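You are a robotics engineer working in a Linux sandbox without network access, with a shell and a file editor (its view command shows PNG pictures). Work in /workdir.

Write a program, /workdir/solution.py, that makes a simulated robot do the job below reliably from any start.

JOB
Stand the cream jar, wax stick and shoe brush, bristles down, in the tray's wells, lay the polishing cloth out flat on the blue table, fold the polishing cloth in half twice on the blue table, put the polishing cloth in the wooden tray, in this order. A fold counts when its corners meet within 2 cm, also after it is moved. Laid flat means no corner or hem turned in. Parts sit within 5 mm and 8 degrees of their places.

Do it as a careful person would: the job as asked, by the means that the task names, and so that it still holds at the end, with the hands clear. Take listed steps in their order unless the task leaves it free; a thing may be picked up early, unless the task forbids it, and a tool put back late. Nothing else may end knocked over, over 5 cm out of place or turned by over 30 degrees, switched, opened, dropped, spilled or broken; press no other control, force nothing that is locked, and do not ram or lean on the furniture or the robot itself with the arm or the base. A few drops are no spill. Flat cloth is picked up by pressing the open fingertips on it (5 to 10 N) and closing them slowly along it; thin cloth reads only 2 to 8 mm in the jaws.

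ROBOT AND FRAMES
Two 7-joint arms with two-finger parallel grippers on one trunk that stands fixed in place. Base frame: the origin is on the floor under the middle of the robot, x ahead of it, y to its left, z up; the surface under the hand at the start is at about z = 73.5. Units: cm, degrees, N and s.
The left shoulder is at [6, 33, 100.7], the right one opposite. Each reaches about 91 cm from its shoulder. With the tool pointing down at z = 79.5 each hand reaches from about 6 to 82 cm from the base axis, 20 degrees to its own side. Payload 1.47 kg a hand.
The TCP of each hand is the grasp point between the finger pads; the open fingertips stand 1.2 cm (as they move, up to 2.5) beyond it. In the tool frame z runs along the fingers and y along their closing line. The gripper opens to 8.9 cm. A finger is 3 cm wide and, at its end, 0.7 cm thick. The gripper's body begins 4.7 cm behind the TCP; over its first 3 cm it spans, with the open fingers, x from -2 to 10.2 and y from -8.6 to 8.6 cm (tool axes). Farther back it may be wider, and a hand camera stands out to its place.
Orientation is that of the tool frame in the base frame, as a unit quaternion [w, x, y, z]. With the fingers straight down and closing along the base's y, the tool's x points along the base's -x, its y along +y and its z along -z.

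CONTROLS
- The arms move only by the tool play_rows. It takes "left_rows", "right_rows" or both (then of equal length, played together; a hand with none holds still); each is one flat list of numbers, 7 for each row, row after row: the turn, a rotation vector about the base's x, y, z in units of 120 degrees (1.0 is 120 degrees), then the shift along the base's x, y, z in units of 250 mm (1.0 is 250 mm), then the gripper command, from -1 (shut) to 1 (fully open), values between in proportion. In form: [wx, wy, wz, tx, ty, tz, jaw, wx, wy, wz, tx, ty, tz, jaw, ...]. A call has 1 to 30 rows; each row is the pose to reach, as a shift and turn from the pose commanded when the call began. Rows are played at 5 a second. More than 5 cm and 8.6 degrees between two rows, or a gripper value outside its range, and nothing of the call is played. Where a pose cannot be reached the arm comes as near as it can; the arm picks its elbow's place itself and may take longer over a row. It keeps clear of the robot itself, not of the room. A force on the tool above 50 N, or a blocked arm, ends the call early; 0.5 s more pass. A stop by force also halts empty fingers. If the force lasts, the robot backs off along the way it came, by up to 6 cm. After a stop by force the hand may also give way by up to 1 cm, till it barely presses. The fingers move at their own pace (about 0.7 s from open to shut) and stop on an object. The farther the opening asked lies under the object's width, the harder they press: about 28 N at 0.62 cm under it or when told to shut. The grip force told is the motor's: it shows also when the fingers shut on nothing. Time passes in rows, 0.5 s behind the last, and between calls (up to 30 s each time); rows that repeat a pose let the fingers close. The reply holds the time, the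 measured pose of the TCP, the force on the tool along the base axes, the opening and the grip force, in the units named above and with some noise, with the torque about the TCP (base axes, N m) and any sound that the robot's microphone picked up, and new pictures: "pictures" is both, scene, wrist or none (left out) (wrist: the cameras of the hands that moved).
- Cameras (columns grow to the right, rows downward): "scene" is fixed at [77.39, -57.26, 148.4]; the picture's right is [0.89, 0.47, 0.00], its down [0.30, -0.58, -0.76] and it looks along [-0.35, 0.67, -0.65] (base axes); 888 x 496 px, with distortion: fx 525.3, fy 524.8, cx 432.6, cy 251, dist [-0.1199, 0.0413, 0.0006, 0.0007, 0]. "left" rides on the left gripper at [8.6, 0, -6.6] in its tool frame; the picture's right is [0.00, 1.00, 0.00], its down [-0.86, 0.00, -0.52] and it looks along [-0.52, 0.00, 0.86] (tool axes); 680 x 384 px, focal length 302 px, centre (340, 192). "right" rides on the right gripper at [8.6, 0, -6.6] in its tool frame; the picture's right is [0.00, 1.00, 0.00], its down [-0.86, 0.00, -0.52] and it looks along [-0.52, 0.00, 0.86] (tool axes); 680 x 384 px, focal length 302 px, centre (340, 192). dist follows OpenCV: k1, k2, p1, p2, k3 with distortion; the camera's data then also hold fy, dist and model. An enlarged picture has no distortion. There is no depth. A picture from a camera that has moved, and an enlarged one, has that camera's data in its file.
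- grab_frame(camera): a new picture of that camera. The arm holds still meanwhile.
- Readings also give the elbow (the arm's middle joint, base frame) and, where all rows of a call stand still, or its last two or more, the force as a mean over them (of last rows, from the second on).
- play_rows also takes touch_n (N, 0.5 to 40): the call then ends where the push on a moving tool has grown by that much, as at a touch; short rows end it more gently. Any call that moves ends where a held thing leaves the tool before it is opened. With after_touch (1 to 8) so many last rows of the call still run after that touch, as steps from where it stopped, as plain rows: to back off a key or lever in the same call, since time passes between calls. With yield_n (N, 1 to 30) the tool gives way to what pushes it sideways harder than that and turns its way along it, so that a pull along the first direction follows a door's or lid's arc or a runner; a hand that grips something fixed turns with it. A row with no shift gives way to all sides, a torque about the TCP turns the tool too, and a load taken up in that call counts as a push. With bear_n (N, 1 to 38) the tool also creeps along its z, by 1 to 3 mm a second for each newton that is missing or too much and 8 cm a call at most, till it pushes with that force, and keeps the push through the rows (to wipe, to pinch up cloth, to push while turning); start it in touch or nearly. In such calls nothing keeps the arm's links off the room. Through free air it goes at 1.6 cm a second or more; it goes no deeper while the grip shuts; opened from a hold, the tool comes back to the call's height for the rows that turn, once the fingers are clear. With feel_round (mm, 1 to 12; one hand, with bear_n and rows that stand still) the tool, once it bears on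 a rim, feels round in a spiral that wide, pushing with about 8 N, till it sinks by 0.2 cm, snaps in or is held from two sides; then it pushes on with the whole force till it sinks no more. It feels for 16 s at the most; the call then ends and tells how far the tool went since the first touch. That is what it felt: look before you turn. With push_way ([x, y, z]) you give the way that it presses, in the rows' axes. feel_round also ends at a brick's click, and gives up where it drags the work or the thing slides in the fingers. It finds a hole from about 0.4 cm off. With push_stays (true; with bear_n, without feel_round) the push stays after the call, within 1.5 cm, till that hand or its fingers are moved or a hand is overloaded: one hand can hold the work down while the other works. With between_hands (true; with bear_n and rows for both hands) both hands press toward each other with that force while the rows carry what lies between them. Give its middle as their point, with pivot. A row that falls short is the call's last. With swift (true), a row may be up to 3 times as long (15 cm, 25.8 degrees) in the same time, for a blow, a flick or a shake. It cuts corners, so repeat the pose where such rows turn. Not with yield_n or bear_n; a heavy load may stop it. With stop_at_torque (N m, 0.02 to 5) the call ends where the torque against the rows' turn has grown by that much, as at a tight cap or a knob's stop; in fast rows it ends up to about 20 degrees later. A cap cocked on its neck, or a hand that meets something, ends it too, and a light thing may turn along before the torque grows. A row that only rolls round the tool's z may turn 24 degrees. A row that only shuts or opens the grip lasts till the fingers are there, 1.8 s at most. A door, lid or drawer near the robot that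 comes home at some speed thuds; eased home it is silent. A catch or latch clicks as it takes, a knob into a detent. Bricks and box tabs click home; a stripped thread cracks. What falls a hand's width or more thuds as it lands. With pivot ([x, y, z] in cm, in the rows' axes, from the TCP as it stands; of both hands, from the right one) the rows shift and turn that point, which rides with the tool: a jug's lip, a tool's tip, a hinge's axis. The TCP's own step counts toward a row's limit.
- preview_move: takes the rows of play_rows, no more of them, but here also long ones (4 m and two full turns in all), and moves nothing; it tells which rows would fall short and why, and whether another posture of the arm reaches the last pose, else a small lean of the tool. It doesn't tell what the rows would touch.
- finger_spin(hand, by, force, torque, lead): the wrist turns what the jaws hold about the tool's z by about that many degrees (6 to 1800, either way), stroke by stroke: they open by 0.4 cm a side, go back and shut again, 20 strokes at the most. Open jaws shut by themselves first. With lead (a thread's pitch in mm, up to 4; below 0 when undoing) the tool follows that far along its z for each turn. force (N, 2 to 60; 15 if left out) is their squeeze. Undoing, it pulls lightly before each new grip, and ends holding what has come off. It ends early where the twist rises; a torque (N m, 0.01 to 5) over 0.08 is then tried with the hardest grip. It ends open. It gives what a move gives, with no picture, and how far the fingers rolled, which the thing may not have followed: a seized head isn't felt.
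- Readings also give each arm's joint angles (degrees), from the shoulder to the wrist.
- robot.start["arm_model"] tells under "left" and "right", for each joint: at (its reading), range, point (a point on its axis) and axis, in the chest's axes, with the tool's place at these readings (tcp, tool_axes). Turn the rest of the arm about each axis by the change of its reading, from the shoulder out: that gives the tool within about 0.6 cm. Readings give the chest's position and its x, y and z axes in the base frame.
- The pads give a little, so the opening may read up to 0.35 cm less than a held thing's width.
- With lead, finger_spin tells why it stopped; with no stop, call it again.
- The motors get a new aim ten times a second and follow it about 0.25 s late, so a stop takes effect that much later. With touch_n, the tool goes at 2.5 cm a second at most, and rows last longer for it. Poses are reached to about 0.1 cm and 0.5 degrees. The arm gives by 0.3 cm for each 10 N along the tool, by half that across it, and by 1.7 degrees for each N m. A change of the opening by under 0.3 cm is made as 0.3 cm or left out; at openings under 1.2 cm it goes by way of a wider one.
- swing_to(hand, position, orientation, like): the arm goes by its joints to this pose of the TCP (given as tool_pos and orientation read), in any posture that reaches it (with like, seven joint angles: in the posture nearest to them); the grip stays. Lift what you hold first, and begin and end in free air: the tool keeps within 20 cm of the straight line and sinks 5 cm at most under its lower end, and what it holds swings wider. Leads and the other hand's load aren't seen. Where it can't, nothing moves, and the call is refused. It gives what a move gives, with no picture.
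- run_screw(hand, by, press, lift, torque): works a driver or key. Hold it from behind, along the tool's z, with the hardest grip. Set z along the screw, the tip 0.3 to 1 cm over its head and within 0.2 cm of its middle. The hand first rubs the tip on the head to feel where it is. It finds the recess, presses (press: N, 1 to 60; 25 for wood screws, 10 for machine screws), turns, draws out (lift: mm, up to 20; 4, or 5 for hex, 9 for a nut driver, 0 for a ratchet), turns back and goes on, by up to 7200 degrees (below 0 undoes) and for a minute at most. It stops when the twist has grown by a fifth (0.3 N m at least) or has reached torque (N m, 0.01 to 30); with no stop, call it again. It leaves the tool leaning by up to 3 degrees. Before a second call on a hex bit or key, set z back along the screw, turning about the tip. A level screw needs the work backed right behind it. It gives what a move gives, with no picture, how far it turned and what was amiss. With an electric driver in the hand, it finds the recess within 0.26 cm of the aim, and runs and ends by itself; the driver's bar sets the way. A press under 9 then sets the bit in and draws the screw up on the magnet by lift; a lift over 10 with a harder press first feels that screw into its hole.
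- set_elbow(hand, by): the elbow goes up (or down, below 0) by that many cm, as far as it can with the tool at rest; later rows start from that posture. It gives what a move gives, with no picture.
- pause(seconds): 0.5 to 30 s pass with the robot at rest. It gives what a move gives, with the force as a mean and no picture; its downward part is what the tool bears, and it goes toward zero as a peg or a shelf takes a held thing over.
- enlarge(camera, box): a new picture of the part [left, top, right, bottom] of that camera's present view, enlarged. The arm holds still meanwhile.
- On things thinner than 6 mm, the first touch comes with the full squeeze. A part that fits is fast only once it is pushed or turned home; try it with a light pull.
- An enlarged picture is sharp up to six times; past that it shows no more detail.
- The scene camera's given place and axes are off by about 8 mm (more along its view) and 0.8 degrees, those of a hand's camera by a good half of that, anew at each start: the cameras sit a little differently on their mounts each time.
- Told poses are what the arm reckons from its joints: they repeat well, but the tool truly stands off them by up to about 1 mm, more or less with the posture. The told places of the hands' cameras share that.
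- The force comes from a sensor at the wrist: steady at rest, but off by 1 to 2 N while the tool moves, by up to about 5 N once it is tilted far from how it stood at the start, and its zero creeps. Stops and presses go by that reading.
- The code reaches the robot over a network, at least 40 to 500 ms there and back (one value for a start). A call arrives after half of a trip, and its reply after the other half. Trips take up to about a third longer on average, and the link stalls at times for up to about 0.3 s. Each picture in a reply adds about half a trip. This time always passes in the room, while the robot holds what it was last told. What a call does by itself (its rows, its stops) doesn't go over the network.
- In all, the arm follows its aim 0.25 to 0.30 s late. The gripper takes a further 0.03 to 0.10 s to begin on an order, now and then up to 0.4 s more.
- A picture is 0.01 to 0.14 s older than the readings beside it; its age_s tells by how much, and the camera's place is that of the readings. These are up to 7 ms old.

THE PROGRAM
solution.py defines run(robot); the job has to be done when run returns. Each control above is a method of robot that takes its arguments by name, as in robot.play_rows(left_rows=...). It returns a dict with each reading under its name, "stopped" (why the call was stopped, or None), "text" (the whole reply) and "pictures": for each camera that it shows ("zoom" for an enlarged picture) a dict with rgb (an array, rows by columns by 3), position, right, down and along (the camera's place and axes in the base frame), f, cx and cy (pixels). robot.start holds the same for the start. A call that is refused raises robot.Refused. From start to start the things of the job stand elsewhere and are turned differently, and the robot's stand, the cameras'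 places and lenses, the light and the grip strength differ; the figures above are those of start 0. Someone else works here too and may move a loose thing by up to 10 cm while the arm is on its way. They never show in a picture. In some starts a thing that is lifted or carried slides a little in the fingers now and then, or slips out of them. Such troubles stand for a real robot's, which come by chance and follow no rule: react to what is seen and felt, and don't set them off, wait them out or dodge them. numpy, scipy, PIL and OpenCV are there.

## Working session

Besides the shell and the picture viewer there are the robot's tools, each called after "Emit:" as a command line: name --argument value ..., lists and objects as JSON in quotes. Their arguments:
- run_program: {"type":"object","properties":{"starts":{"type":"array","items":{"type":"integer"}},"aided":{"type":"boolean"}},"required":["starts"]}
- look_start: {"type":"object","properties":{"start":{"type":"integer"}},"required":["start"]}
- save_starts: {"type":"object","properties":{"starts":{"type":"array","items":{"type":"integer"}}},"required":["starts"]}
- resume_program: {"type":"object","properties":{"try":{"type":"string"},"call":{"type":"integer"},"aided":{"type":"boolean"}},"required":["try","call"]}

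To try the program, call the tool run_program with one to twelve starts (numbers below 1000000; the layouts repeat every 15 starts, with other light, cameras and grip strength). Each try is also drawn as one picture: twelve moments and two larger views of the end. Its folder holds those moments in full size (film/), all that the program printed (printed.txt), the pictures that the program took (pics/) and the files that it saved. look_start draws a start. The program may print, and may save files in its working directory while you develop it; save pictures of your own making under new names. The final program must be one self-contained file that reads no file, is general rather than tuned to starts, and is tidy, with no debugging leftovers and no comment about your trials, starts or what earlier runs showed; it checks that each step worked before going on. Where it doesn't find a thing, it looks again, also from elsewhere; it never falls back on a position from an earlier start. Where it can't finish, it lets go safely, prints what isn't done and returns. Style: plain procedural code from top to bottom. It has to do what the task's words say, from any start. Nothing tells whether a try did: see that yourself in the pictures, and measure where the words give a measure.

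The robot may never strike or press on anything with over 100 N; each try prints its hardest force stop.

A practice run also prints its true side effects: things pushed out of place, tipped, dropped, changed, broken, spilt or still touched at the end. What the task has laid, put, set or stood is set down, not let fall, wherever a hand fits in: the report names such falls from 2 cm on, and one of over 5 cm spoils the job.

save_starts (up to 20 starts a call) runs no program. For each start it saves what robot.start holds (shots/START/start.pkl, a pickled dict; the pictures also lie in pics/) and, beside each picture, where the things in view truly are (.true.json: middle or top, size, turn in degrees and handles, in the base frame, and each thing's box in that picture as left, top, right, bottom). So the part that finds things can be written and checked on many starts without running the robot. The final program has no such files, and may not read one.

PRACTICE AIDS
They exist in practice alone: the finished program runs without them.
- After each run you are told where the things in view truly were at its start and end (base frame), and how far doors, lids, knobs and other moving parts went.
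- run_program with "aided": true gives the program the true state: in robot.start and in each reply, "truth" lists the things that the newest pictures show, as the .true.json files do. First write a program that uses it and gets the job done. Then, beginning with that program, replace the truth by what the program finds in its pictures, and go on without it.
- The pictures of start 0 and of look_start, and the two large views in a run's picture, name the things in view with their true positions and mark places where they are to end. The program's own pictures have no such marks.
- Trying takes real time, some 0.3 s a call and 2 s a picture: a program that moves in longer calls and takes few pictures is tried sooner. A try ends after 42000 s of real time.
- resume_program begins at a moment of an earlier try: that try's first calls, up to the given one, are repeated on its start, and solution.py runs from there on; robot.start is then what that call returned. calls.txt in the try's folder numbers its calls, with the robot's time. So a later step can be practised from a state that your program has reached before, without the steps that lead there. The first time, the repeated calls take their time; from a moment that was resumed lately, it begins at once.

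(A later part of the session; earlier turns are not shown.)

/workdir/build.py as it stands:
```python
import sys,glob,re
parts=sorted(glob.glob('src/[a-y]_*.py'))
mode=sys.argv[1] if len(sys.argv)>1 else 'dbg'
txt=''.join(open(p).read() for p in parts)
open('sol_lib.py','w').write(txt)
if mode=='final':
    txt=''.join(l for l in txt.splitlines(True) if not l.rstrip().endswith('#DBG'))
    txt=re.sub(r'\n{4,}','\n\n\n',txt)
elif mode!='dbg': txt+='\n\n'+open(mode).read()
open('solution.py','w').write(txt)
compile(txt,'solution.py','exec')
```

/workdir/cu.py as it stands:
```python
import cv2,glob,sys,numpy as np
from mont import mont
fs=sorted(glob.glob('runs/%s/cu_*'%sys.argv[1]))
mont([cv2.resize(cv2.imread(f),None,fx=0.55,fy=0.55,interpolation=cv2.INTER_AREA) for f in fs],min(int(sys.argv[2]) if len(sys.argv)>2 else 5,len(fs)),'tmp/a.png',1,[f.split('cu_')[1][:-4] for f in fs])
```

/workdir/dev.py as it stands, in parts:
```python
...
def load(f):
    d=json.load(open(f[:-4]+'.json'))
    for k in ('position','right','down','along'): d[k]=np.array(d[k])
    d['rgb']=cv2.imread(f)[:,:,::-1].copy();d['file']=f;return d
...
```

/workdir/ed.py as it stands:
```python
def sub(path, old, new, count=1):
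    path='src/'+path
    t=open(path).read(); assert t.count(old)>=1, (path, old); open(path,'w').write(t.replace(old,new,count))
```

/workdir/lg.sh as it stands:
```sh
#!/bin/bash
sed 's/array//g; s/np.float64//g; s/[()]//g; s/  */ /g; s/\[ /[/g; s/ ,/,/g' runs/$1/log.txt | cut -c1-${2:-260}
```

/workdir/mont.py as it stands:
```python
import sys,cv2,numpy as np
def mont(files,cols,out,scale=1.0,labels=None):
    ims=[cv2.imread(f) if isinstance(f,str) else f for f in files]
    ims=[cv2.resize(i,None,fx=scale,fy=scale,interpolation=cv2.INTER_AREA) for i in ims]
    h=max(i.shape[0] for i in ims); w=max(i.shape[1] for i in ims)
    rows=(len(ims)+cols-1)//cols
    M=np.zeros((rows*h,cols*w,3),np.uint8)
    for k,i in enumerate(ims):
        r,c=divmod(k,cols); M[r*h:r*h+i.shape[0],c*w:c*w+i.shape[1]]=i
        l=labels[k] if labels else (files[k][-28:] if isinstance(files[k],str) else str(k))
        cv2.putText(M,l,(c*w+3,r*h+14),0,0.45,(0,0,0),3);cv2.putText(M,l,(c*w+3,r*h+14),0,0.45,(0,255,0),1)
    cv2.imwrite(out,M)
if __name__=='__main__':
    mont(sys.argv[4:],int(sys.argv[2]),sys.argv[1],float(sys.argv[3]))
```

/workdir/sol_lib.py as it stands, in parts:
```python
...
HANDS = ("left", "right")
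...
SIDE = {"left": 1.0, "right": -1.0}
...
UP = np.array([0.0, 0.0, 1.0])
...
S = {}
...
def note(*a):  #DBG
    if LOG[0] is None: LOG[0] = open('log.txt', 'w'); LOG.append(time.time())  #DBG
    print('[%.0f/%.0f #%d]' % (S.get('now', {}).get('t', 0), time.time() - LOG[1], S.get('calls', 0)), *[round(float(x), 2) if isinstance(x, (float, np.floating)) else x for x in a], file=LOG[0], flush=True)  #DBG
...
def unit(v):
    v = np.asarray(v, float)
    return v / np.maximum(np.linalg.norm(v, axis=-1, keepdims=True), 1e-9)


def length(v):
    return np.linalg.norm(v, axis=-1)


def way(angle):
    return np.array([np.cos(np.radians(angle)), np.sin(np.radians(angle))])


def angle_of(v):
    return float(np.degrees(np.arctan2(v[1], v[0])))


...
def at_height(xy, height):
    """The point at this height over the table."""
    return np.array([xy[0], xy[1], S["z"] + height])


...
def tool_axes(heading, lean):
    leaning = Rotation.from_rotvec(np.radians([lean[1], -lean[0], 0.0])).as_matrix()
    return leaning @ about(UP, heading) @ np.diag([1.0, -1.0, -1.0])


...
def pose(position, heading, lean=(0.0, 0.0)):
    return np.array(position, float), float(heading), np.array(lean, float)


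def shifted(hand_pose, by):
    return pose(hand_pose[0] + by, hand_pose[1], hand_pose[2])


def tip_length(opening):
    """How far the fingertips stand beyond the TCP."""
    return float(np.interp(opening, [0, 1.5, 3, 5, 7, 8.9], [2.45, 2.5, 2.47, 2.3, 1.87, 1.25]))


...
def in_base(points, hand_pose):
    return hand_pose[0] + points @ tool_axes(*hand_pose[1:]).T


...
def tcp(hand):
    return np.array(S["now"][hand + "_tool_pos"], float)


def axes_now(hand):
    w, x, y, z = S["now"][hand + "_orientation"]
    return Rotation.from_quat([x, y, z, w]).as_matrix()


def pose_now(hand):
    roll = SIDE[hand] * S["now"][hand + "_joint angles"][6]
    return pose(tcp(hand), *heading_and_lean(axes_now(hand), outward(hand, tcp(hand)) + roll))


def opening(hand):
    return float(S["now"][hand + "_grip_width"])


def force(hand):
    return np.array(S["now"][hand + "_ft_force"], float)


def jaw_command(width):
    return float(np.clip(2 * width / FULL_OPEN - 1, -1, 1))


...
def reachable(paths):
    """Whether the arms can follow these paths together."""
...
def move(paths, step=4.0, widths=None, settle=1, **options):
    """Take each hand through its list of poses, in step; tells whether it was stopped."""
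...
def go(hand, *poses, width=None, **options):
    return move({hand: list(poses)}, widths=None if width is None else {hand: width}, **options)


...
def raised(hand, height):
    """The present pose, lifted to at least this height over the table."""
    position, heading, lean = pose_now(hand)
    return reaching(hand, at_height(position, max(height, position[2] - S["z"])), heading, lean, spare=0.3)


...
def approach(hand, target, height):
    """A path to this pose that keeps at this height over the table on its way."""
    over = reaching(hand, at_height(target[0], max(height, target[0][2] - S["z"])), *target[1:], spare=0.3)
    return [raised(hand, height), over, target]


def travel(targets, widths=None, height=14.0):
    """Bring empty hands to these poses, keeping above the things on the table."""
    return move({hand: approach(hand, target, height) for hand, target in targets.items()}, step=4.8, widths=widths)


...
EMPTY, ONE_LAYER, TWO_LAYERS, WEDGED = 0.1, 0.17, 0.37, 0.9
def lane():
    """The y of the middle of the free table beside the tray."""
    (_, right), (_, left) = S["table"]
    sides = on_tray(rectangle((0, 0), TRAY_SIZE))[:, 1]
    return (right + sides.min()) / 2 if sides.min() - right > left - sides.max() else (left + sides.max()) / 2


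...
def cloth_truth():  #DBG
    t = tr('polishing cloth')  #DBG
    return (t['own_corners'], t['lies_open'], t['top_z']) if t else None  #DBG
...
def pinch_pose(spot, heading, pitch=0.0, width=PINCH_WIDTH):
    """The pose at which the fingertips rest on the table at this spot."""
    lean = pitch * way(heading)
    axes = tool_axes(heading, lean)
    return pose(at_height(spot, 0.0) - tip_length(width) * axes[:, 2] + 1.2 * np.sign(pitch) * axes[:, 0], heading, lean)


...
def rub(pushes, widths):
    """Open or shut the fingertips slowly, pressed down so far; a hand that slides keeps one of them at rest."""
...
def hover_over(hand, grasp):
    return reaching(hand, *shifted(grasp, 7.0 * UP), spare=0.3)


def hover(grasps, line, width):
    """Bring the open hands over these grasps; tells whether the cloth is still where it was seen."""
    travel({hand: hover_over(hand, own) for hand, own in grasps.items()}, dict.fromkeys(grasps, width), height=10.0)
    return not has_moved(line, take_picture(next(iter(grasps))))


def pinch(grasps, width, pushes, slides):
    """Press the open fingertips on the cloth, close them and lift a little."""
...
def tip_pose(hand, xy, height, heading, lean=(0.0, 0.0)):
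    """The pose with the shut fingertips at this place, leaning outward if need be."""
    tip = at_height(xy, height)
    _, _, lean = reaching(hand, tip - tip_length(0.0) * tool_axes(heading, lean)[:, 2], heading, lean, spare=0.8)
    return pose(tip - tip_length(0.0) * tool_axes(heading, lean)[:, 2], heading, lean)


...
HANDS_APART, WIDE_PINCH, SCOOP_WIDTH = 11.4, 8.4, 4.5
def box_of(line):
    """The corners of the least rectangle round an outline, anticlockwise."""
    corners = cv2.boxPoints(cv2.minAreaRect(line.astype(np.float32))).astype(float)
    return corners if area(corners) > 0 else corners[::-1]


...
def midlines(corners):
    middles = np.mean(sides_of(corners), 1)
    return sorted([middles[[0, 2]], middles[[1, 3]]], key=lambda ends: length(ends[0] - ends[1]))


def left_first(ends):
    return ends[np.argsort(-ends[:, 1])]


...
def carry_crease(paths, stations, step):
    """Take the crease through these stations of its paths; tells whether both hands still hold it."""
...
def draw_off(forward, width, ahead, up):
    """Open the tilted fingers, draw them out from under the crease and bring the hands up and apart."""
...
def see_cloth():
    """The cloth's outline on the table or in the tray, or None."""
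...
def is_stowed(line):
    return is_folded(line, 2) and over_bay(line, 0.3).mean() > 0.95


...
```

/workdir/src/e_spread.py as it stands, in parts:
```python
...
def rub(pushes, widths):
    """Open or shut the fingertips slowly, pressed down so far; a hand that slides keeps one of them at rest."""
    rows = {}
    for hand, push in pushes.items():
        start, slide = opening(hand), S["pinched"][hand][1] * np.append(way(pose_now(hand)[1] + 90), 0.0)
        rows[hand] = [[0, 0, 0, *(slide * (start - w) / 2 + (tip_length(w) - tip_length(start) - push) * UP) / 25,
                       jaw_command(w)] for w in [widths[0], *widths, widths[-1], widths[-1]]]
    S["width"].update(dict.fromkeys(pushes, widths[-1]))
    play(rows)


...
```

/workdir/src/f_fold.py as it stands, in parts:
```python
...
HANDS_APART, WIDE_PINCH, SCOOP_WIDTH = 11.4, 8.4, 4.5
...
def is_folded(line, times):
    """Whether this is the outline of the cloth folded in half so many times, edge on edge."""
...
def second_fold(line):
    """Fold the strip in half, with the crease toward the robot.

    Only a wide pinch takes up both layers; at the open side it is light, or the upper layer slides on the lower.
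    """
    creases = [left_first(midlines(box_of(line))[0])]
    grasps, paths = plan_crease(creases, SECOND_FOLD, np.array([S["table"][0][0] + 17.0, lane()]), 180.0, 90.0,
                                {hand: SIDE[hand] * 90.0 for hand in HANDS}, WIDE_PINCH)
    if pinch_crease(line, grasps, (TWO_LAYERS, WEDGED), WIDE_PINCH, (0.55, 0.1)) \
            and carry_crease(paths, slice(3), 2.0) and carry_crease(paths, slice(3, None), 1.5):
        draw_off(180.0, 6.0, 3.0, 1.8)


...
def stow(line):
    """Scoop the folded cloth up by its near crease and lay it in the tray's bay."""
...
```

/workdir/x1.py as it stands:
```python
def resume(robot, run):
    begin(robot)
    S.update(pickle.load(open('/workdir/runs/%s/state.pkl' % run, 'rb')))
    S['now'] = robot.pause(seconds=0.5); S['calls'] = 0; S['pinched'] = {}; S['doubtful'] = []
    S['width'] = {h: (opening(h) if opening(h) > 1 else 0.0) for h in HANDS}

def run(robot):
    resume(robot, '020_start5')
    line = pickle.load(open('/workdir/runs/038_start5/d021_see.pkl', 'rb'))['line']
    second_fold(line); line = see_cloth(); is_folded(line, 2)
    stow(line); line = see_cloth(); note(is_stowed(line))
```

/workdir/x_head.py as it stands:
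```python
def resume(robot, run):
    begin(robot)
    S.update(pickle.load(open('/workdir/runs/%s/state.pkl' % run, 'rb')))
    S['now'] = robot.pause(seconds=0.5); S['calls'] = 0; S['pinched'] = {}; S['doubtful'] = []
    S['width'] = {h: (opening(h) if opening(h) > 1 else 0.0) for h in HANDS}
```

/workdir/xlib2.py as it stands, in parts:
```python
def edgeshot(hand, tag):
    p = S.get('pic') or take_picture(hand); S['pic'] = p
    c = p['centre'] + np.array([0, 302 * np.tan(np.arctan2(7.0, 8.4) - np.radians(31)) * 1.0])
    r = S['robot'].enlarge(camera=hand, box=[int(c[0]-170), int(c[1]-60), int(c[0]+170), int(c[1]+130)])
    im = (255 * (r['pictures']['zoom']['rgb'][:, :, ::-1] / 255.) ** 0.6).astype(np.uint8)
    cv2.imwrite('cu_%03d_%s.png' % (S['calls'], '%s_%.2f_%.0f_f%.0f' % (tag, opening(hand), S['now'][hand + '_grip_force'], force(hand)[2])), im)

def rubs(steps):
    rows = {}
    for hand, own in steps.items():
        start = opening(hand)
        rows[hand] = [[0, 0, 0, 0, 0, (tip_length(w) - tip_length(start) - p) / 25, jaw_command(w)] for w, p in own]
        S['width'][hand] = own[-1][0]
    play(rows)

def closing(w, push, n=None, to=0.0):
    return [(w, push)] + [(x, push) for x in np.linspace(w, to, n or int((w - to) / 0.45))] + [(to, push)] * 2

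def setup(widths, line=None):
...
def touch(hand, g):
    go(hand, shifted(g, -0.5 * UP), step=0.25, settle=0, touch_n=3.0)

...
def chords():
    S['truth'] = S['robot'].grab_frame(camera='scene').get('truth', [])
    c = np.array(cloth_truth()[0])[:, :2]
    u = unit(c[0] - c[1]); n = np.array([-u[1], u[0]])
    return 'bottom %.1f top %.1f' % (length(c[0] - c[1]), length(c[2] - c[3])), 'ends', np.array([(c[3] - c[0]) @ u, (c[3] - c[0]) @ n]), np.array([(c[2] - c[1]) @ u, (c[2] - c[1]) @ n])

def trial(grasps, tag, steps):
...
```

View /workdir/tmp/a.png

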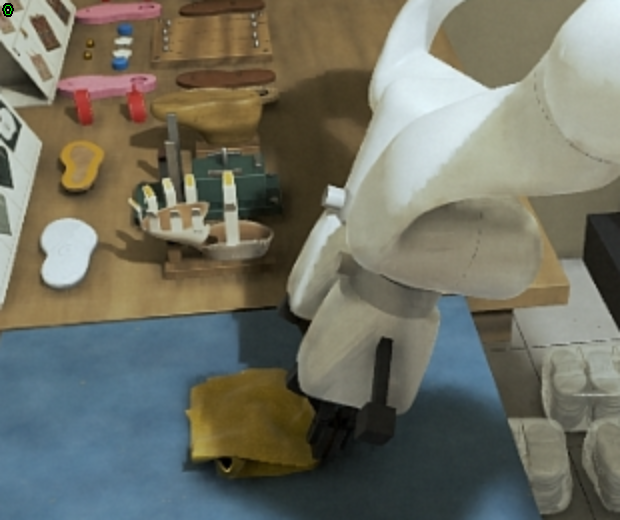

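```bash
cd /workdir && cat >> xlib2.py <<'EOF'

def lead(w, pl, pr, n):
    L, R = closing(w, pl), closing(w, pr)
    return {'left': L + [L[-1]] * n, 'right': [R[0]] * n + R}

def moved(grasps, d):
    return {h: shifted(g, d * np.append(way(grasps['left'][1] - 90), 0)) for h, g in grasps.items()}
EOF
cat x_head.py xlib2.py - > x1.py <<'EOF'

def run(robot):
    resume(robot, '020_start5')
    grasps, paths = setup({'left': 8.4, 'right': 8.4})
    trial(moved(grasps, -8.5), 'lead.6', lead(8.4, 0.6, 0.6, 6))
    trial(moved(grasps, 8.5), 'both1.1', lead(8.4, 1.1, 1.1, 0))
    trial(moved(grasps, 0), 'lead1.1', lead(8.4, 0.7, 1.1, 6))
    note(chords())
EOF
python3 build.py x1.py
```

```text
(no output)
```

Emit:
resume_program --try "038_start5" --call 200 --aided true

```text
start 5: the program ran to its end; ended at 514 s after 33 calls; force stops 0; side effects: none; picture: runs/042_start5/film.png
truly, at the start (base frame, cm): shoe brush middle [73.2, 22.4, 75.2], turned 158.0 degrees; cream jar middle [67.4, 2.7, 75.5], turned -8.0 degrees; wax stick middle [73.4, 12.5, 76.4], turned -149.0 degrees; polishing cloth middle [78.1, -8.3, 75.5], its own corners [[72.6, 1.1, 73.6], [76.4, -8.7, 73.6], [87.0, -17.2, 69.8], [72.0, -7.4, 73.6]], 24% lying open; blue table top [59.0, 0.5, 73.5], turned 0.0 degrees; wooden tray top [48.5, 20.0, 74.1], turned -90.0 degrees; ninth strap end middle [58.6, -38.8, 82.3], turned to 125.0 degrees (shut 0.0, open 125.0); small punch middle [39.8, 40.0, 76.5], turned -90.0 degrees; small punch middle [44.2, 40.0, 76.5], turned -90.0 degrees; small punch middle [35.4, 40.0, 76.5], turned -90.0 degrees; first strap end middle [62.2, -38.3, 82.2], turned to 125.0 degrees (shut 0.0, open 125.0); medium punch middle [48.6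, 40.0, 76.5], turned -90.0 degrees; wooden tray middle [52.0, 20.0, 74.8], turned -90.0 degrees; medium punch middle [37.6, 44.0, 76.5], turned -90.0 degrees; large punch middle [42.0, 44.0, 76.5], turned -90.0 degrees; medium punch middle [46.4, 44.0, 76.5], turned -90.0 degrees
truly, at the end (base frame, cm): shoe brush middle [61.8, 24.6, 75.8], turned 90.0 degrees; cream jar middle [61.8, 16.9, 76.1], turned -98.0 degrees; wax stick middle [61.8, 12.2, 77.0], turned 121.0 degrees; polishing cloth middle [54.2, -11.3, 74.0], its own corners [[63.8, -23.0, 73.7], [39.6, -13.2, 73.6], [39.4, -13.1, 73.8], [62.4, -23.1, 74.0]], 47% lying open; blue table top [59.0, 0.5, 73.5], turned 0.0 degrees; wooden tray top [48.5, 20.0, 74.1], turned -90.0 degrees; wooden tray middle [52.0, 20.0, 74.8], turned -90.0 degrees; toe rest middle [60.3, -42.0, 75.3], turned 0.0 degrees; moulded upper middle [61.2, -42.1, 78.1], turned 0.0 degrees; seventh strap end middle [62.9, -45.6, 82.2], turned to 125.0 degrees (shut 0.0, open 125.0); fifth strap end middle [67.5, -43.8, 82.2], turned to 125.0 degrees (shut 0.0, open 125.0); sixth strap end middle [65.4, -45.2, 82.2], turned to 125.0 degrees (shut 0.0, open 125.0); filled outsole middle [78.0, -46.0, 74.2], turned -90.0 degrees
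truly, parts that move: ninth strap end turns from 0 (shut) to 125 (open) degrees: 125 at the start, 125 to 125 on the way, 125 at the end; first strap end turns from 0 (shut) to 125 (open) degrees: 125 at the start, 125 to 125 on the way, 125 at the end; eighth strap end turns from 0 (shut) to 125 (open) degrees: 125 at the start, 125 to 125 on the way, 125 at the end; seventh strap end turns from 0 (shut) to 125 (open) degrees: 125 at the start, 125 to 125 on the way, 125 at the end; sixth strap end turns from 0 (shut) to 125 (open) degrees: 125 at the start, 125 to 125 on the way, 125 at the end; fifth strap end turns from 0 (shut) to 125 (open) degrees: 125 at the start, 125 to 125 on the way, 125 at the end
```

```bash
cd /workdir && ./lg.sh 042_start5 200 | cut -c1-170
```

```text
[418/0 #3] lead.6 before 'bottom 29.5 top 29.5', 'ends', [-0.57, -0.69], [-0.59, -0.15]
[433/70 #6] lead.6 closed 'bottom 22.8 top 22.0', 'ends', [-0.99, -1.03], [-0.22, 0.02] 0.64, 10.4 1.12, 11.4
[445/122 #9] !! stopped in row 4 left hand: the held thing left the tool; the commanded pose is now the measured one
[450/133 #10] both1.1 before 'bottom 28.9 top 28.2', 'ends', [-0.89, -1.01], [-0.16, -0.39]
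[466/208 #13] both1.1 closed 'bottom 22.9 top 22.2', 'ends', [-1.08, -0.83], [-0.34, -0.23] 0.88, 10.8 0.8, 18.5
[472/228 #15] !! stopped in row 4 right hand: the held thing left the tool; the commanded pose is now the measured one
[475/235 #16] lead1.1 before 'bottom 27.9 top 26.8', 'ends', [-1.28, -0.83], [-0.2, -0.3]
[493/314 #19] lead1.1 closed 'bottom 20.6 top 19.8', 'ends', [-1.26, -0.64], [-0.41, -0.04] 0.84, 9.2 0.48, 21.0
[514/392 #21] !! stopped in row 4 left hand: the held thing left the tool; the commanded pose is now the measured one
[514/392 #21] 'bottom 26.1 top 25.1', 'ends', [-1.26, -0.62], [-0.22, 0.02]
```

```bash
cd /workdir && python3 - <<'EOF'
from ed import sub
sub('f_fold.py','(TWO_LAYERS, WEDGED), WIDE_PINCH, (0.55, 0.1)','(TWO_LAYERS, 1.3), WIDE_PINCH, (0.7, 1.05)')
sub('f_fold.py','at the open side it is light, or','at the open side it is firm, or')
EOF
cat x_head.py - > x1.py <<'EOF'

def run(robot):
    resume(robot, '020_start5')
    line = pickle.load(open('/workdir/runs/038_start5/d021_see.pkl', 'rb'))['line']
    second_fold(line); line = see_cloth(); is_folded(line, 2)
    stow(line); line = see_cloth(); note(is_stowed(line))
EOF
python3 build.py x1.py
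```

```text
(no output)
```

Emit:
resume_program --try "038_start5" --call 200 --aided true

```text
start 5: the program ran to its end; ended at 476 s after 34 calls; force stops 0; side effects: none; picture: runs/043_start5/film.png
truly, at the start (base frame, cm): shoe brush middle [73.2, 22.4, 75.2], turned 158.0 degrees; cream jar middle [67.4, 2.7, 75.5], turned -8.0 degrees; wax stick middle [73.4, 12.5, 76.4], turned -149.0 degrees; polishing cloth middle [78.1, -8.3, 75.5], its own corners [[72.6, 1.1, 73.6], [76.4, -8.7, 73.6], [87.0, -17.2, 69.8], [72.0, -7.4, 73.6]], 24% lying open; blue table top [59.0, 0.5, 73.5], turned 0.0 degrees; wooden tray top [48.5, 20.0, 74.1], turned -90.0 degrees; ninth strap end middle [58.6, -38.8, 82.3], turned to 125.0 degrees (shut 0.0, open 125.0); small punch middle [39.8, 40.0, 76.5], turned -90.0 degrees; small punch middle [44.2, 40.0, 76.5], turned -90.0 degrees; small punch middle [35.4, 40.0, 76.5], turned -90.0 degrees; first strap end middle [62.2, -38.3, 82.2], turned to 125.0 degrees (shut 0.0, open 125.0); medium punch middle [48.6, 40.0, 76.5], turned -90.0 degrees; wooden tray middle [52.0, 20.0, 74.8], turned -90.0 degrees; medium punch middle [37.6, 44.0, 76.5], turned -90.0 degrees; large punch middle [42.0, 44.0, 76.5], turned -90.0 degrees; medium punch middle [46.4, 44.0, 76.5], turned -90.0 degrees
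truly, at the end (base frame, cm): shoe brush middle [61.8, 24.6, 75.8], turned 90.0 degrees; cream jar middle [61.8, 16.9, 76.1], turned -98.0 degrees; wax stick middle [61.8, 12.2, 77.0], turned 121.0 degrees; polishing cloth middle [56.9, -10.2, 74.0], its own corners [[65.5, -15.2, 73.6], [64.1, -17.1, 74.0], [63.6, -17.7, 73.6], [64.1, -16.2, 74.2]], 28% lying open; blue table top [59.0, 0.5, 73.5], turned 0.0 degrees; wooden tray top [48.5, 20.0, 74.1], turned -90.0 degrees; ninth strap end middle [58.6, -38.8, 82.3], turned to 125.0 degrees (shut 0.0, open 125.0); first strap end middle [62.2, -38.3, 82.2], turned to 125.0 degrees (shut 0.0, open 125.0); second strap end middle [64.5, -38.3, 82.2], turned to 125.0 degrees (shut 0.0, open 125.0); eighth strap end middle [58.6, -45.2, 82.3], turned to 125.0 degrees (shut 0.0, open 125.0); third strap end middle [67.0, -38.7, 82.2], turned to 125.0 degrees (shut 0.0, open 125.0); seventh strap end middle [62.9, -45.6, 82.2], turned to 125.0 degrees (shut 0.0, open 125.0); moulded upper middle [61.2, -42.1, 78.1], turned 0.0 degrees; fourth strap end middle [68.9, -41.2, 82.2], turned to 125.0 degrees (shut 0.0, open 125.0); wooden tray middle [52.0, 20.0, 74.8], turned -90.0 degrees; sixth strap end middle [65.4, -45.2, 82.2], turned to 125.0 degrees (shut 0.0, open 125.0)
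truly, parts that move: ninth strap end turns from 0 (shut) to 125 (open) degrees: 125 at the start, 125 to 125 on the way, 125 at the end; first strap end turns from 0 (shut) to 125 (open) degrees: 125 at the start, 125 to 125 on the way, 125 at the end; eighth strap end turns from 0 (shut) to 125 (open) degrees: 125 at the start, 125 to 125 on the way, 125 at the end; seventh strap end turns from 0 (shut) to 125 (open) degrees: 125 at the start, 125 to 125 on the way, 125 at the end; fifth strap end turns from 0 (shut) to 125 (open) degrees: 125 at the start, 125 to 125 on the way, 125 at the end; sixth strap end turns from 0 (shut) to 125 (open) degrees: 125 at the start, 125 to 125 on the way, 125 at the end; second strap end turns from 0 (shut) to 125 (open) degrees: 125 at the start, 125 to 125 on the way, 125 at the end; third strap end turns from 0 (shut) to 125 (open) degrees: 125 at the start, 125 to 125 on the way, 125 at the end
```

```bash
cd /workdir && ./lg.sh 043_start5 200 | cut -c1-150
```

```text
[412/0 #2] bare 0.0
[420/12 #5] touched [0.02, -0.03, 0.25], 0.8 [0.05, 0.09, 0.35], 1.4
[425/37 #6] closed 0.43, 27.8, 8.9 0.48, 27.5, 18.1
[426/47 #7] lifted 'left', 0.43, 27.7 'right', 0.48, 27.6
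[431/74 #8] snap carried [[67.0, -16.8, 76.6], [66.4, -17.9, 78.1], [66.2, -18.4, 78.3], [69.1, -17.9, 78.3]], 0.08, 92.0 [66.8, -5.19, 90.92], 0.43 [
[431/74 #8] 'DIST', [2.0, 0.6, 2.9, 2.9, 2.5, 2.7]
[436/100 #9] snap carried [[63.8, -16.6, 73.6], [62.2, -18.3, 73.9], [61.5, -18.9, 73.6], [62.6, -17.9, 74.2]], 0.23, 78.0 [51.15, -5.24, 77.18], 0.43
[436/100 #9] 'DIST', [2.4, 1.0, 1.6, 1.9, 3.3, 0.6]
[446/114 #15] LOOK [[63.8, -16.6, 73.6], [62.1, -18.3, 74.0], [61.5, -18.9, 73.6], [62.5, -17.8, 74.2]], 0.27, 75.8
[446/114 #15] folded? 2 15.59 16.0 227.67 'DIST', [2.4, 0.9, 1.6, 1.9, 3.3, 0.7]
[451/117 #17] bare 0.0
[458/134 #20] touched [-0., 0.04, 0.21], 0.7 [0.02, 0.02, 0.34], 2.1
[462/152 #21] closed 0.43, 27.8, 6.3 0.64, 8.6, 9.6
[463/162 #22] lifted 'left', 0.41, 28.1 'right', 0.24, 28.0
[475/203 #29] LOOK [[65.5, -15.2, 73.6], [64.1, -17.1, 74.0], [63.6, -17.7, 73.6], [64.1, -16.2, 74.2]], 0.28, 75.2
[475/203 #29] folded? 2 15.98 16.27 230.3 'DIST', [2.4, 0.9, 1.7, 1.8, 3.1, 0.9]
[475/203 #29] False
```

```bash
cd /workdir && cat >> xlib2.py <<'EOF'

def strip_axes(line):
    a, b = left_first(midlines(box_of(line))[0])
    return a, b, unit(a - b)

def inch(line, w0=3.2, w1=1.5, back=3.4, half=7.0, push=0.35):
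    a, b, n = strip_axes(line)
    heading = angle_of(n) - 90
    gs = {h: pinch_pose(a - back * n - SIDE[h] * half * way(heading), heading, width=w0) for h in HANDS}
    gs['left'] = pinch_pose(a - back * n - half * way(heading), heading + 180, width=w0)
    note('reach', reachable({hand: [*approach(hand, hover_over(hand, own), 10.0), own] for hand, own in gs.items()}))
    travel({hand: hover_over(hand, own) for hand, own in gs.items()}, dict.fromkeys(HANDS, w0), height=10.0)
    move({hand: [shifted(own, 1.4 * UP)] for hand, own in gs.items()}, step=0.8, settle=1)
    for h in HANDS: touch(h, gs[h])
    S['pinched'] = {'left': (w0, -1.0), 'right': (w0, 1.0)}
    rub(dict.fromkeys(HANDS, push), np.linspace(w0, w1, 5))
    note('inched', chords(), *[(opening(h), force(h)[2]) for h in HANDS])
    move({hand: [shifted(pose_now(hand), 4 * UP)] for hand in HANDS}, step=1.0, settle=2)
    note('lifted', chords())

def narrow_fold(line, inside=0.5, pitch=10.0, w=4.0, stations=None):
    stations = stations or [(17.0, 17.0, 0.0), (16.0, 12.5, 5.0), (10.0, 7.5, 16.0), (2.5, 2.4, 26.0), (0.0, 1.2, 26.0)]
    a, b, n = strip_axes(line)
    t = angle_of(n)
    grasps = {'left': pinch_pose(a - 1.8 * n, t, width=w), 'right': pinch_pose(b + inside * n, t - 180, -pitch, width=w)}
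    tips = {h: in_base(np.array([0, 0, tip_length(w)]), g)[:2] for h, g in grasps.items()}
    gap = length(tips['left'] - tips['right']); note('gap', gap, tips, a, b)
    goal = np.array([S["table"][0][0] + 15.0, lane()])
    paths = {h: [tip_pose(h, tips[h], z, grasps[h][1], grasps[h][2]) for z in (7.0, 17.0)] + [tip_pose(h, goal + [back, SIDE[h] * gap / 2], z, SIDE[h] * 90.0, [tilt, pitch * (h == 'right')]) for back, z, tilt in stations] for h in HANDS}
    hover(grasps, line, w); edgeshot('right', 'hover')
    pinch(grasps, w, (0.45, 0.45), (0.0, 0.0)); edgeshot('right', 'l'); note(chords())
    carry_crease(paths, slice(3), 2.0); edgeshot('right', 'h')
    carry_crease(paths, slice(3, None), 1.5)
    draw_off(180.0, 2.5, 3.5, 1.0)
EOF
cat x_head.py xlib2.py - > x1.py <<'EOF'

def run(robot):
    resume(robot, '020_start5')
    line = pickle.load(open('/workdir/runs/038_start5/d021_see.pkl', 'rb'))['line']
    inch(line)
    line = see_cloth(); is_folded(line, 1); note(chords())
    narrow_fold(line); line = see_cloth(); is_folded(line, 2)
EOF
python3 build.py x1.py
```

```text
(no output)
```

Emit:
resume_program --try "038_start5" --call 200 --aided true

```text
start 5: the program ran to its end; ended at 486 s after 40 calls; force stops 0; side effects: none; picture: runs/044_start5/film.png
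truly, at the start (base frame, cm): shoe brush middle [73.2, 22.4, 75.2], turned 158.0 degrees; cream jar middle [67.4, 2.7, 75.5], turned -8.0 degrees; wax stick middle [73.4, 12.5, 76.4], turned -149.0 degrees; polishing cloth middle [78.1, -8.3, 75.5], its own corners [[72.6, 1.1, 73.6], [76.4, -8.7, 73.6], [87.0, -17.2, 69.8], [72.0, -7.4, 73.6]], 24% lying open; blue table top [59.0, 0.5, 73.5], turned 0.0 degrees; wooden tray top [48.5, 20.0, 74.1], turned -90.0 degrees; ninth strap end middle [58.6, -38.8, 82.3], turned to 125.0 degrees (shut 0.0, open 125.0); small punch middle [39.8, 40.0, 76.5], turned -90.0 degrees; small punch middle [44.2, 40.0, 76.5], turned -90.0 degrees; small punch middle [35.4, 40.0, 76.5], turned -90.0 degrees; first strap end middle [62.2, -38.3, 82.2], turned to 125.0 degrees (shut 0.0, open 125.0); medium punch middle [48.6, 40.0, 76.5], turned -90.0 degrees; wooden tray middle [52.0, 20.0, 74.8], turned -90.0 degrees; medium punch middle [37.6, 44.0, 76.5], turned -90.0 degrees; large punch middle [42.0, 44.0, 76.5], turned -90.0 degrees; medium punch middle [46.4, 44.0, 76.5], turned -90.0 degrees
truly, at the end (base frame, cm): shoe brush middle [61.8, 24.6, 75.8], turned 90.0 degrees; cream jar middle [61.8, 16.9, 76.1], turned -98.0 degrees; wax stick middle [61.8, 12.2, 77.0], turned 121.0 degrees; polishing cloth middle [57.5, -9.4, 74.7], its own corners [[65.9, -9.6, 73.6], [61.1, -9.8, 73.6], [63.5, -17.8, 73.6], [63.5, -17.3, 73.8]], 28% lying open; blue table top [59.0, 0.5, 73.5], turned 0.0 degrees; wooden tray top [48.5, 20.0, 74.1], turned -90.0 degrees; ninth strap end middle [58.6, -38.8, 82.3], turned to 125.0 degrees (shut 0.0, open 125.0); first strap end middle [62.2, -38.3, 82.2], turned to 125.0 degrees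 (shut 0.0, open 125.0); second strap end middle [64.5, -38.3, 82.2], turned to 125.0 degrees (shut 0.0, open 125.0); eighth strap end middle [58.6, -45.2, 82.3], turned to 125.0 degrees (shut 0.0, open 125.0); third strap end middle [67.0, -38.7, 82.2], turned to 125.0 degrees (shut 0.0, open 125.0); seventh strap end middle [62.9, -45.6, 82.2], turned to 125.0 degrees (shut 0.0, open 125.0); moulded upper middle [61.2, -42.1, 78.1], turned 0.0 degrees; fourth strap end middle [68.9, -41.2, 82.2], turned to 125.0 degrees (shut 0.0, open 125.0); wooden tray middle [52.0, 20.0, 74.8], turned -90.0 degrees; sixth strap end middle [65.4, -45.2, 82.2], turned to 125.0 degrees (shut 0.0, open 125.0)
truly, parts that move: ninth strap end turns from 0 (shut) to 125 (open) degrees: 125 at the start, 125 to 125 on the way, 125 at the end; first strap end turns from 0 (shut) to 125 (open) degrees: 125 at the start, 125 to 125 on the way, 125 at the end; eighth strap end turns from 0 (shut) to 125 (open) degrees: 125 at the start, 125 to 125 on the way, 125 at the end; second strap end turns from 0 (shut) to 125 (open) degrees: 125 at the start, 125 to 125 on the way, 125 at the end; third strap end turns from 0 (shut) to 125 (open) degrees: 125 at the start, 125 to 125 on the way, 125 at the end; seventh strap end turns from 0 (shut) to 125 (open) degrees: 125 at the start, 125 to 125 on the way, 125 at the end; fourth strap end turns from 0 (shut) to 125 (open) degrees: 125 at the start, 125 to 125 on the way, 125 at the end; sixth strap end turns from 0 (shut) to 125 (open) degrees: 125 at the start, 125 to 125 on the way, 125 at the end
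```

```bash
cd /workdir && ./lg.sh 044_start5 200 | cut -c1-150; python3 cu.py 044_start5 3
```

```text
[407/0 #0] preview left hand would fall short: row 3, 4 row 3: joint 5 at its end 1 is at the shoulder; short by 0.1 cm and 22.0 degrees; another post
[407/0 #0] reach False
[413/4 #1] !! left hand out of reach, approached as far as the arm can: row 20 row 20: joint 6, 7 at its end 1 is at the shoulder; short by 0.9 cm and
[414/5 #2] !! left hand out of reach, approached as far as the arm can: row 1 row 1: joint 6, 7 at its end 1 is at the shoulder; short by 0.9 cm and 8
[415/5 #3] !! left hand out of reach, approached as far as the arm can: row 1 row 1: joint 6, 7 at its end 1 is at the shoulder; short by 0.9 cm and 8
[415/6 #4] !! left hand out of reach, approached as far as the arm can: row 1 row 1: joint 6, 7 at its end 1 is at the shoulder; short by 0.8 cm and 7
[426/34 #8] inched 'bottom 29.2 top 29.0', 'ends', [-0.5, -0.11], [-0.34, 0.29] 1.4, 4.7 1.36, 5.7
[428/42 #9] lifted 'bottom 29.2 top 29.1', 'ends', [-0.46, -0.2 ], [-0.34, 0.29]
[436/48 #13] LOOK [[64.6, -22.1, 73.7], [37.8, -10.5, 73.6], [37.6, -10.1, 73.7], [64.1, -22.1, 74.2]], 0.51, 74.4
[436/48 #13] folded? 1 14.89 30.02 431.39 'DIST', [29.2, 0.5, 29.1, 0.7, 29.5, 28.8]
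[436/49 #13] 'bottom 29.2 top 29.1', 'ends', [-0.46, -0.2 ], [-0.34, 0.29]
[436/49 #13] gap 11.41 {'left': [56.44, -4.54], 'right': [51.75, -14.94]} [57.18 -2.9 ] [51.06 -16.47]
[442/53 #15] bare 0.0
[450/66 #19] touched [-0., -0.03, 0.32], 0.8 [0.06, -0.02, 0.38], 1.4
[463/128 #20] closed 0.43, 4.9, 5.5 0.56, 2.9, 7.3
[465/137 #21] lifted 'left', 0.43, 4.1 'right', 0.2, 27.6
[465/140 #21] 'bottom 26.5 top 26.3', 'ends', [-0.5, -0.11], [-0.26, 0.1 ]
[469/160 #22] snap carried [[66.6, -9.8, 73.6], [62.7, -10.5, 73.6], [66.4, -17.6, 76.8], [69.3, -17.7, 77.1]], 0.12, 91.5 [66.84, -5.01, 92.8 ], 0.41
[469/160 #22] 'DIST', [4.0, 8.6, 2.9, 9.1, 8.4, 10.4]
[475/186 #23] snap carried [[65.9, -9.6, 73.6], [61.1, -9.8, 73.6], [63.5, -17.8, 73.6], [63.4, -17.4, 73.8]], 0.27, 77.4 [48.94, -5.19, 76.98], 0.41 
[475/186 #23] 'DIST', [4.8, 8.4, 0.5, 8.2, 8.5, 7.9]
[485/201 #29] LOOK [[65.9, -9.6, 73.6], [61.1, -9.8, 73.6], [63.5, -17.8, 73.6], [63.5, -17.3, 73.8]], 0.28, 77.5
[485/201 #29] folded? 2 16.67 18.3 241.61 'DIST', [4.8, 8.4, 0.5, 8.1, 8.5, 7.9]
```

View /workdir/tmp/a.png

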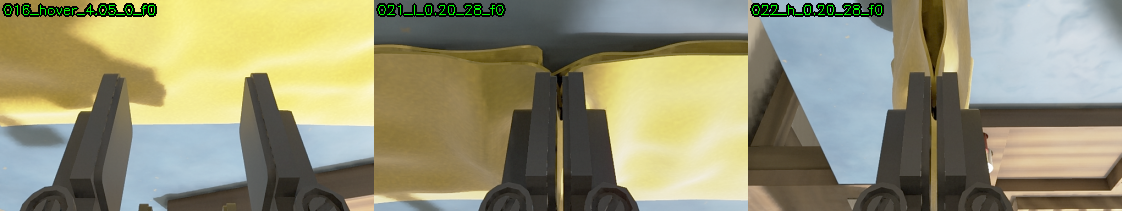

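```bash
cd /workdir && cat >> xlib2.py <<'EOF'

def along(grasps):
    S['truth'] = S['robot'].grab_frame(camera='scene').get('truth', [])
    c = np.array(cloth_truth()[0])[:, :2]
    return np.abs((c - grasps['right'][0][:2]) @ way(grasps['left'][1] - 90))

def trial2(grasps, tag, w, pl, pr):
    gs = {h: shifted(g, (tip_length(w) - tip_length(8.4)) * UP) for h, g in grasps.items()}
    move({hand: [shifted(own, 1.4 * UP)] for hand, own in gs.items()}, step=1.5, settle=2, widths=dict.fromkeys(HANDS, w))
    a = along(gs)
    for h in HANDS: touch(h, gs[h])
    rubs({'left': closing(w, pl, to=1.6), 'right': closing(w, pr, to=1.6)}); edgeshot('right', tag + 'a')
    note(tag, 'part', a - along(gs), *[(opening(h), force(h)[2]) for h in HANDS])
    rubs({h: [(0.0, 0.0)] * 4 for h in HANDS}); edgeshot('right', tag + 'b')
    note(tag, 'closed', a - along(gs), *[(opening(h), S['now'][h + '_grip_force'], force(h)[2]) for h in HANDS])
    z = {h: pose_now(h) for h in HANDS}
    move({h: [shifted(z[h], 3.5 * UP)] for h in HANDS}, step=0.75, settle=3); edgeshot('right', tag + 'c')
    note(tag, 'lifted', a - along(gs), *[(opening(h), S['now'][h + '_grip_force']) for h in HANDS])
    move({h: [shifted(z[h], 0.3 * UP)] for h in HANDS}, step=1.0, settle=1)
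    rubs({h: [(0.0, 0.1)] * 2 + [(x, 0.1) for x in np.linspace(1.0, min(w + 3, 8.85), 10)] + [(min(w + 3, 8.85), 0.1)] * 2 for h in HANDS})
    rubs({h: [(min(w + 3, 8.85), 0.0)] * 3 for h in HANDS})
    move({hand: [shifted(pose_now(hand), 3.5 * UP)] for hand in HANDS}, step=1.0, settle=1)
EOF
cat x_head.py xlib2.py - > x1.py <<'EOF'

def run(robot):
    resume(robot, '020_start5')
    grasps, paths = setup({'left': 8.4, 'right': 8.4})
    trial2(moved(grasps, 0), 'w5', 5.0, 0.6, 0.8)
    trial2(moved(grasps, -8.6), 'w6', 6.0, 0.6, 0.8)
    trial2(moved(grasps, 8.6), 'w7', 7.2, 0.6, 0.8)
EOF
python3 build.py x1.py
```

```text
(no output)
```

Emit:
resume_program --try "038_start5" --call 200 --aided true

```text
start 5: the program ran to its end; ended at 509 s after 56 calls; force stops 0; side effects: none; picture: runs/045_start5/film.png
truly, at the start (base frame, cm): shoe brush middle [73.2, 22.4, 75.2], turned 158.0 degrees; cream jar middle [67.4, 2.7, 75.5], turned -8.0 degrees; wax stick middle [73.4, 12.5, 76.4], turned -149.0 degrees; polishing cloth middle [78.1, -8.3, 75.5], its own corners [[72.6, 1.1, 73.6], [76.4, -8.7, 73.6], [87.0, -17.2, 69.8], [72.0, -7.4, 73.6]], 24% lying open; blue table top [59.0, 0.5, 73.5], turned 0.0 degrees; wooden tray top [48.5, 20.0, 74.1], turned -90.0 degrees; ninth strap end middle [58.6, -38.8, 82.3], turned to 125.0 degrees (shut 0.0, open 125.0); small punch middle [39.8, 40.0, 76.5], turned -90.0 degrees; small punch middle [44.2, 40.0, 76.5], turned -90.0 degrees; small punch middle [35.4, 40.0, 76.5], turned -90.0 degrees; first strap end middle [62.2, -38.3, 82.2], turned to 125.0 degrees (shut 0.0, open 125.0); medium punch middle [48.6, 40.0, 76.5], turned -90.0 degrees; wooden tray middle [52.0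, 20.0, 74.8], turned -90.0 degrees; medium punch middle [37.6, 44.0, 76.5], turned -90.0 degrees; large punch middle [42.0, 44.0, 76.5], turned -90.0 degrees; medium punch middle [46.4, 44.0, 76.5], turned -90.0 degrees
truly, at the end (base frame, cm): shoe brush middle [61.8, 24.6, 75.8], turned 90.0 degrees; cream jar middle [61.8, 16.9, 76.1], turned -98.0 degrees; wax stick middle [61.8, 12.2, 77.0], turned 121.0 degrees; polishing cloth middle [55.0, -10.8, 74.1], its own corners [[61.4, -21.4, 73.6], [39.9, -10.9, 73.6], [41.3, -12.1, 73.8], [62.7, -22.4, 73.9]], 43% lying open; blue table top [59.0, 0.5, 73.5], turned 0.0 degrees; wooden tray top [48.5, 20.0, 74.1], turned -90.0 degrees; wooden tray middle [52.0, 20.0, 74.8], turned -90.0 degrees; filled outsole middle [78.0, -46.0, 74.2], turned -90.0 degrees
truly, parts that move: ninth strap end turns from 0 (shut) to 125 (open) degrees: 125 at the start, 125 to 125 on the way, 125 at the end; first strap end turns from 0 (shut) to 125 (open) degrees: 125 at the start, 125 to 125 on the way, 125 at the end; eighth strap end turns from 0 (shut) to 125 (open) degrees: 125 at the start, 125 to 125 on the way, 125 at the end; seventh strap end turns from 0 (shut) to 125 (open) degrees: 125 at the start, 125 to 125 on the way, 125 at the end; fifth strap end turns from 0 (shut) to 125 (open) degrees: 125 at the start, 125 to 125 on the way, 125 at the end; sixth strap end turns from 0 (shut) to 125 (open) degrees: 125 at the start, 125 to 125 on the way, 125 at the end
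```

```bash
cd /workdir && ./lg.sh 045_start5 200 | cut -c1-150; python3 cu.py 045_start5 3
```

```text
[424/0 #7] w5 part [1.56 1.79 1.88 1.61] 1.48, 8.7 1.55, 13.3
[431/46 #8] w5 closed [1.93 1.79 1.97 2.47] 0.56, 4.3, 7.8 0.52, 7.0, 13.7
[434/62 #9] w5 lifted [2.65 1.84 1.93 3.56] 0.56, 4.9 0.48, 5.6
[454/123 #17] w6 part [0.45 2.15 2.55 0.45] 1.53, 8.4 1.48, 15.3
[456/141 #18] w6 closed [0.58 2.15 2.64 0.58] 0.99, 24.4, 10.6 1.16, 27.2, 14.9
[459/155 #19] w6 lifted [0.89 -0.02 2.96 0.85] 0.97, 24.2 1.12, 26.9
[485/247 #27] w7 part [2.45 2.14 2.05 2.27] 1.48, 4.9 1.6, 11.6
[492/298 #28] w7 closed [2.41 2.5 2.42 2.45] 0.69, 22.8, 8.3 0.48, 6.8, 10.2
[495/317 #29] w7 lifted [4.03 2.69 2.64 3.08] 0.48, 16.9 0.48, 5.7
```

View /workdir/tmp/a.png

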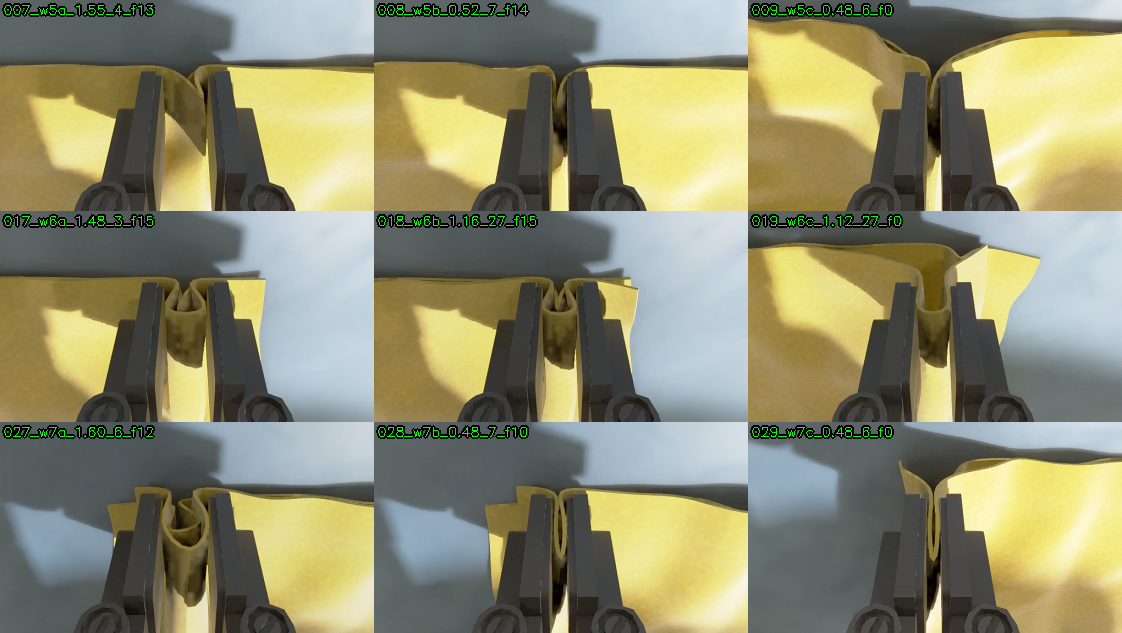

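```bash
cd /workdir && grep -h "survey" runs/020_*/log.txt runs/018_*/log.txt | sed 's/.*} \[/[/' | cut -c1-30 | tr '\n' ' '; python3 - <<'EOF'
from ed import sub
sub('e_spread.py','''        start, slide = opening(hand), S["pinched"][hand][1] * np.append(way(pose_now(hand)[1] + 90), 0.0)
        rows[hand] = [[0, 0, 0, *(slide * (start - w) / 2 + (tip_length(w) - tip_length(start) - push) * UP) / 25,
                       jaw_command(w)] for w in [widths[0], *widths, widths[-1], widths[-1]]]
''','''        start, slide, (_, y, z) = opening(hand), S["pinched"][hand][1], axes_now(hand).T
        rows[hand] = [[0, 0, 0, *(slide * (w - start) / 2 * y - (tip_length(w) - tip_length(start)) * z - push * UP) / 25,
                       jaw_command(w)] for w in [widths[0], *widths, widths[-1], widths[-1]]]
''')
EOF
cat >> xlib2.py <<'EOF'

def strip_ends(line):
    ends = midlines(box_of(line))[1]
    return ends[np.argsort(ends[:, 0])]

def slide_to_edge(line, y, over=1.5, hand='left', back=4.5):
    near, far = strip_ends(line)
    g = pinch_pose(near + back * unit(far - near), angle_of(far - near), width=8.0)
    travel({hand: hover_over(hand, g)}, {hand: 8.0}, height=10.0)
    go(hand, shifted(g, 1.4 * UP), step=1.0); touch(hand, g)
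    z = tcp(hand)[2] - 0.25
    go(hand, pose([*g[0][:2], z], g[1]), pose([S['table'][0][0] - over + back, y, z], 0.0), step=0.5, settle=2)
    note('slid', force(hand), chords(), cloth_truth())
    go(hand, raised(hand, 8.0), step=1.5, settle=0)

def end_fold(line, y, tilt=22.0, w=4.5, inside=0.25, bite=1.75, last=-15.0, peak=11.5):
    near, far = strip_ends(line); note('ends', near, far, S['table'][0][0])
    x0 = S['table'][0][0] + inside
    u = unit(far - near); bite = x0 - (far[0] - 29.6); note('bite', bite)
    ys = {h: near[1] + SIDE[h] * HANDS_APART / 2 for h in HANDS}
    grasps, paths = {}, {}
    for h in HANDS:
        ax = tool_axes(SIDE[h] * 90.0, (tilt, 0.0)); inward = ax[:, 1] * np.sign(ax[0, 1])
        grasps[h] = pose(at_height((x0, ys[h]), 0.0) - tip_length(w) * ax[:, 2] - w / 2 * inward, SIDE[h] * 90.0, (tilt, 0.0))
        a, b = np.array([x0, ys[h]]), far - bite * u + [0, SIDE[h] * HANDS_APART / 2]
        paths[h] = [tip_pose(h, a + s * (b - a), z, SIDE[h] * 90.0, (t, 0.0)) for s, z, t in ((0.06, 4.0, tilt), (0.3, 0.85 * peak, 10.0), (0.5, peak, 0.0), (0.7, 0.75 * peak, last / 2), (0.93, 3.0, last), (1.0, 1.2, last))]
    note('reach', reachable({hand: [*approach(hand, hover_over(hand, own), 10.0), own, *paths[hand]] for hand, own in grasps.items()}))
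    hover(grasps, line, w)
    move({hand: [shifted(own, 1.2 * UP)] for hand, own in grasps.items()}, step=0.8, settle=1); edgeshot('right', 'a')
    for h in HANDS: touch(h, grasps[h])
    note('touched', *[(tcp(h) - grasps[h][0], force(h)) for h in grasps]); edgeshot('right', 'b')
    S['pinched'] = {h: (w, -SIDE[h]) for h in HANDS}
    rub(dict.fromkeys(HANDS, 0.1), np.linspace(w, 1.5, 6)); edgeshot('right', 'c')
    rub(dict.fromkeys(HANDS, 0.0), np.linspace(1.2, 0, 3)); edgeshot('right', 'd'); edgeshot('left', 'dl')
    note('closed', *[(opening(h), S['now'][h + '_grip_force'], force(h)) for h in grasps], chords())
    carry_crease(paths, slice(3), 1.5); edgeshot('right', 'e')
    carry_crease(paths, slice(3, None), 1.5); edgeshot('right', 'f')
    draw_off(0.0, 2.5, 2.5, 0.6)
EOF
cat x_head.py xlib2.py - > x1.py <<'EOF'

def run(robot):
    resume(robot, '020_start5')
    line = pickle.load(open('/workdir/runs/038_start5/d021_see.pkl', 'rb'))['line']
    slide_to_edge(line, -3.0)
    line = see_cloth(); is_folded(line, 1)
    end_fold(line, -3.0); line = see_cloth(); is_folded(line, 2)
EOF
python3 build.py x1.py
```

```text
[ 34.6 -31.8  84.6  32.6] {'le [ 35.  -31.8  84.2  32.6] {'le [ 35.4 -31.8  84.2  33. ] {'le [ 35.  -41.8  84.2  22.6] {'le [ 35.  -26.6  84.2  37.8] {'le [ 35.  -31.8  84.2  33. ] {'le [ 34.72 -31.8   84.2   33.  ]  [ 34.2 -31.8  84.2  32.6] {'le [ 35.   -31.8   84.6   32.85]  [ 35.  -31.8  84.2  32.6] {'le [ 35.  -41.8  84.2  22.6] {'le [ 34.96 -26.6   84.2   37.8 ]  [ 34.6 -31.4  84.2  32.6] {'le [ 34.2 -31.8  84.2  32.6] {'le 
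```

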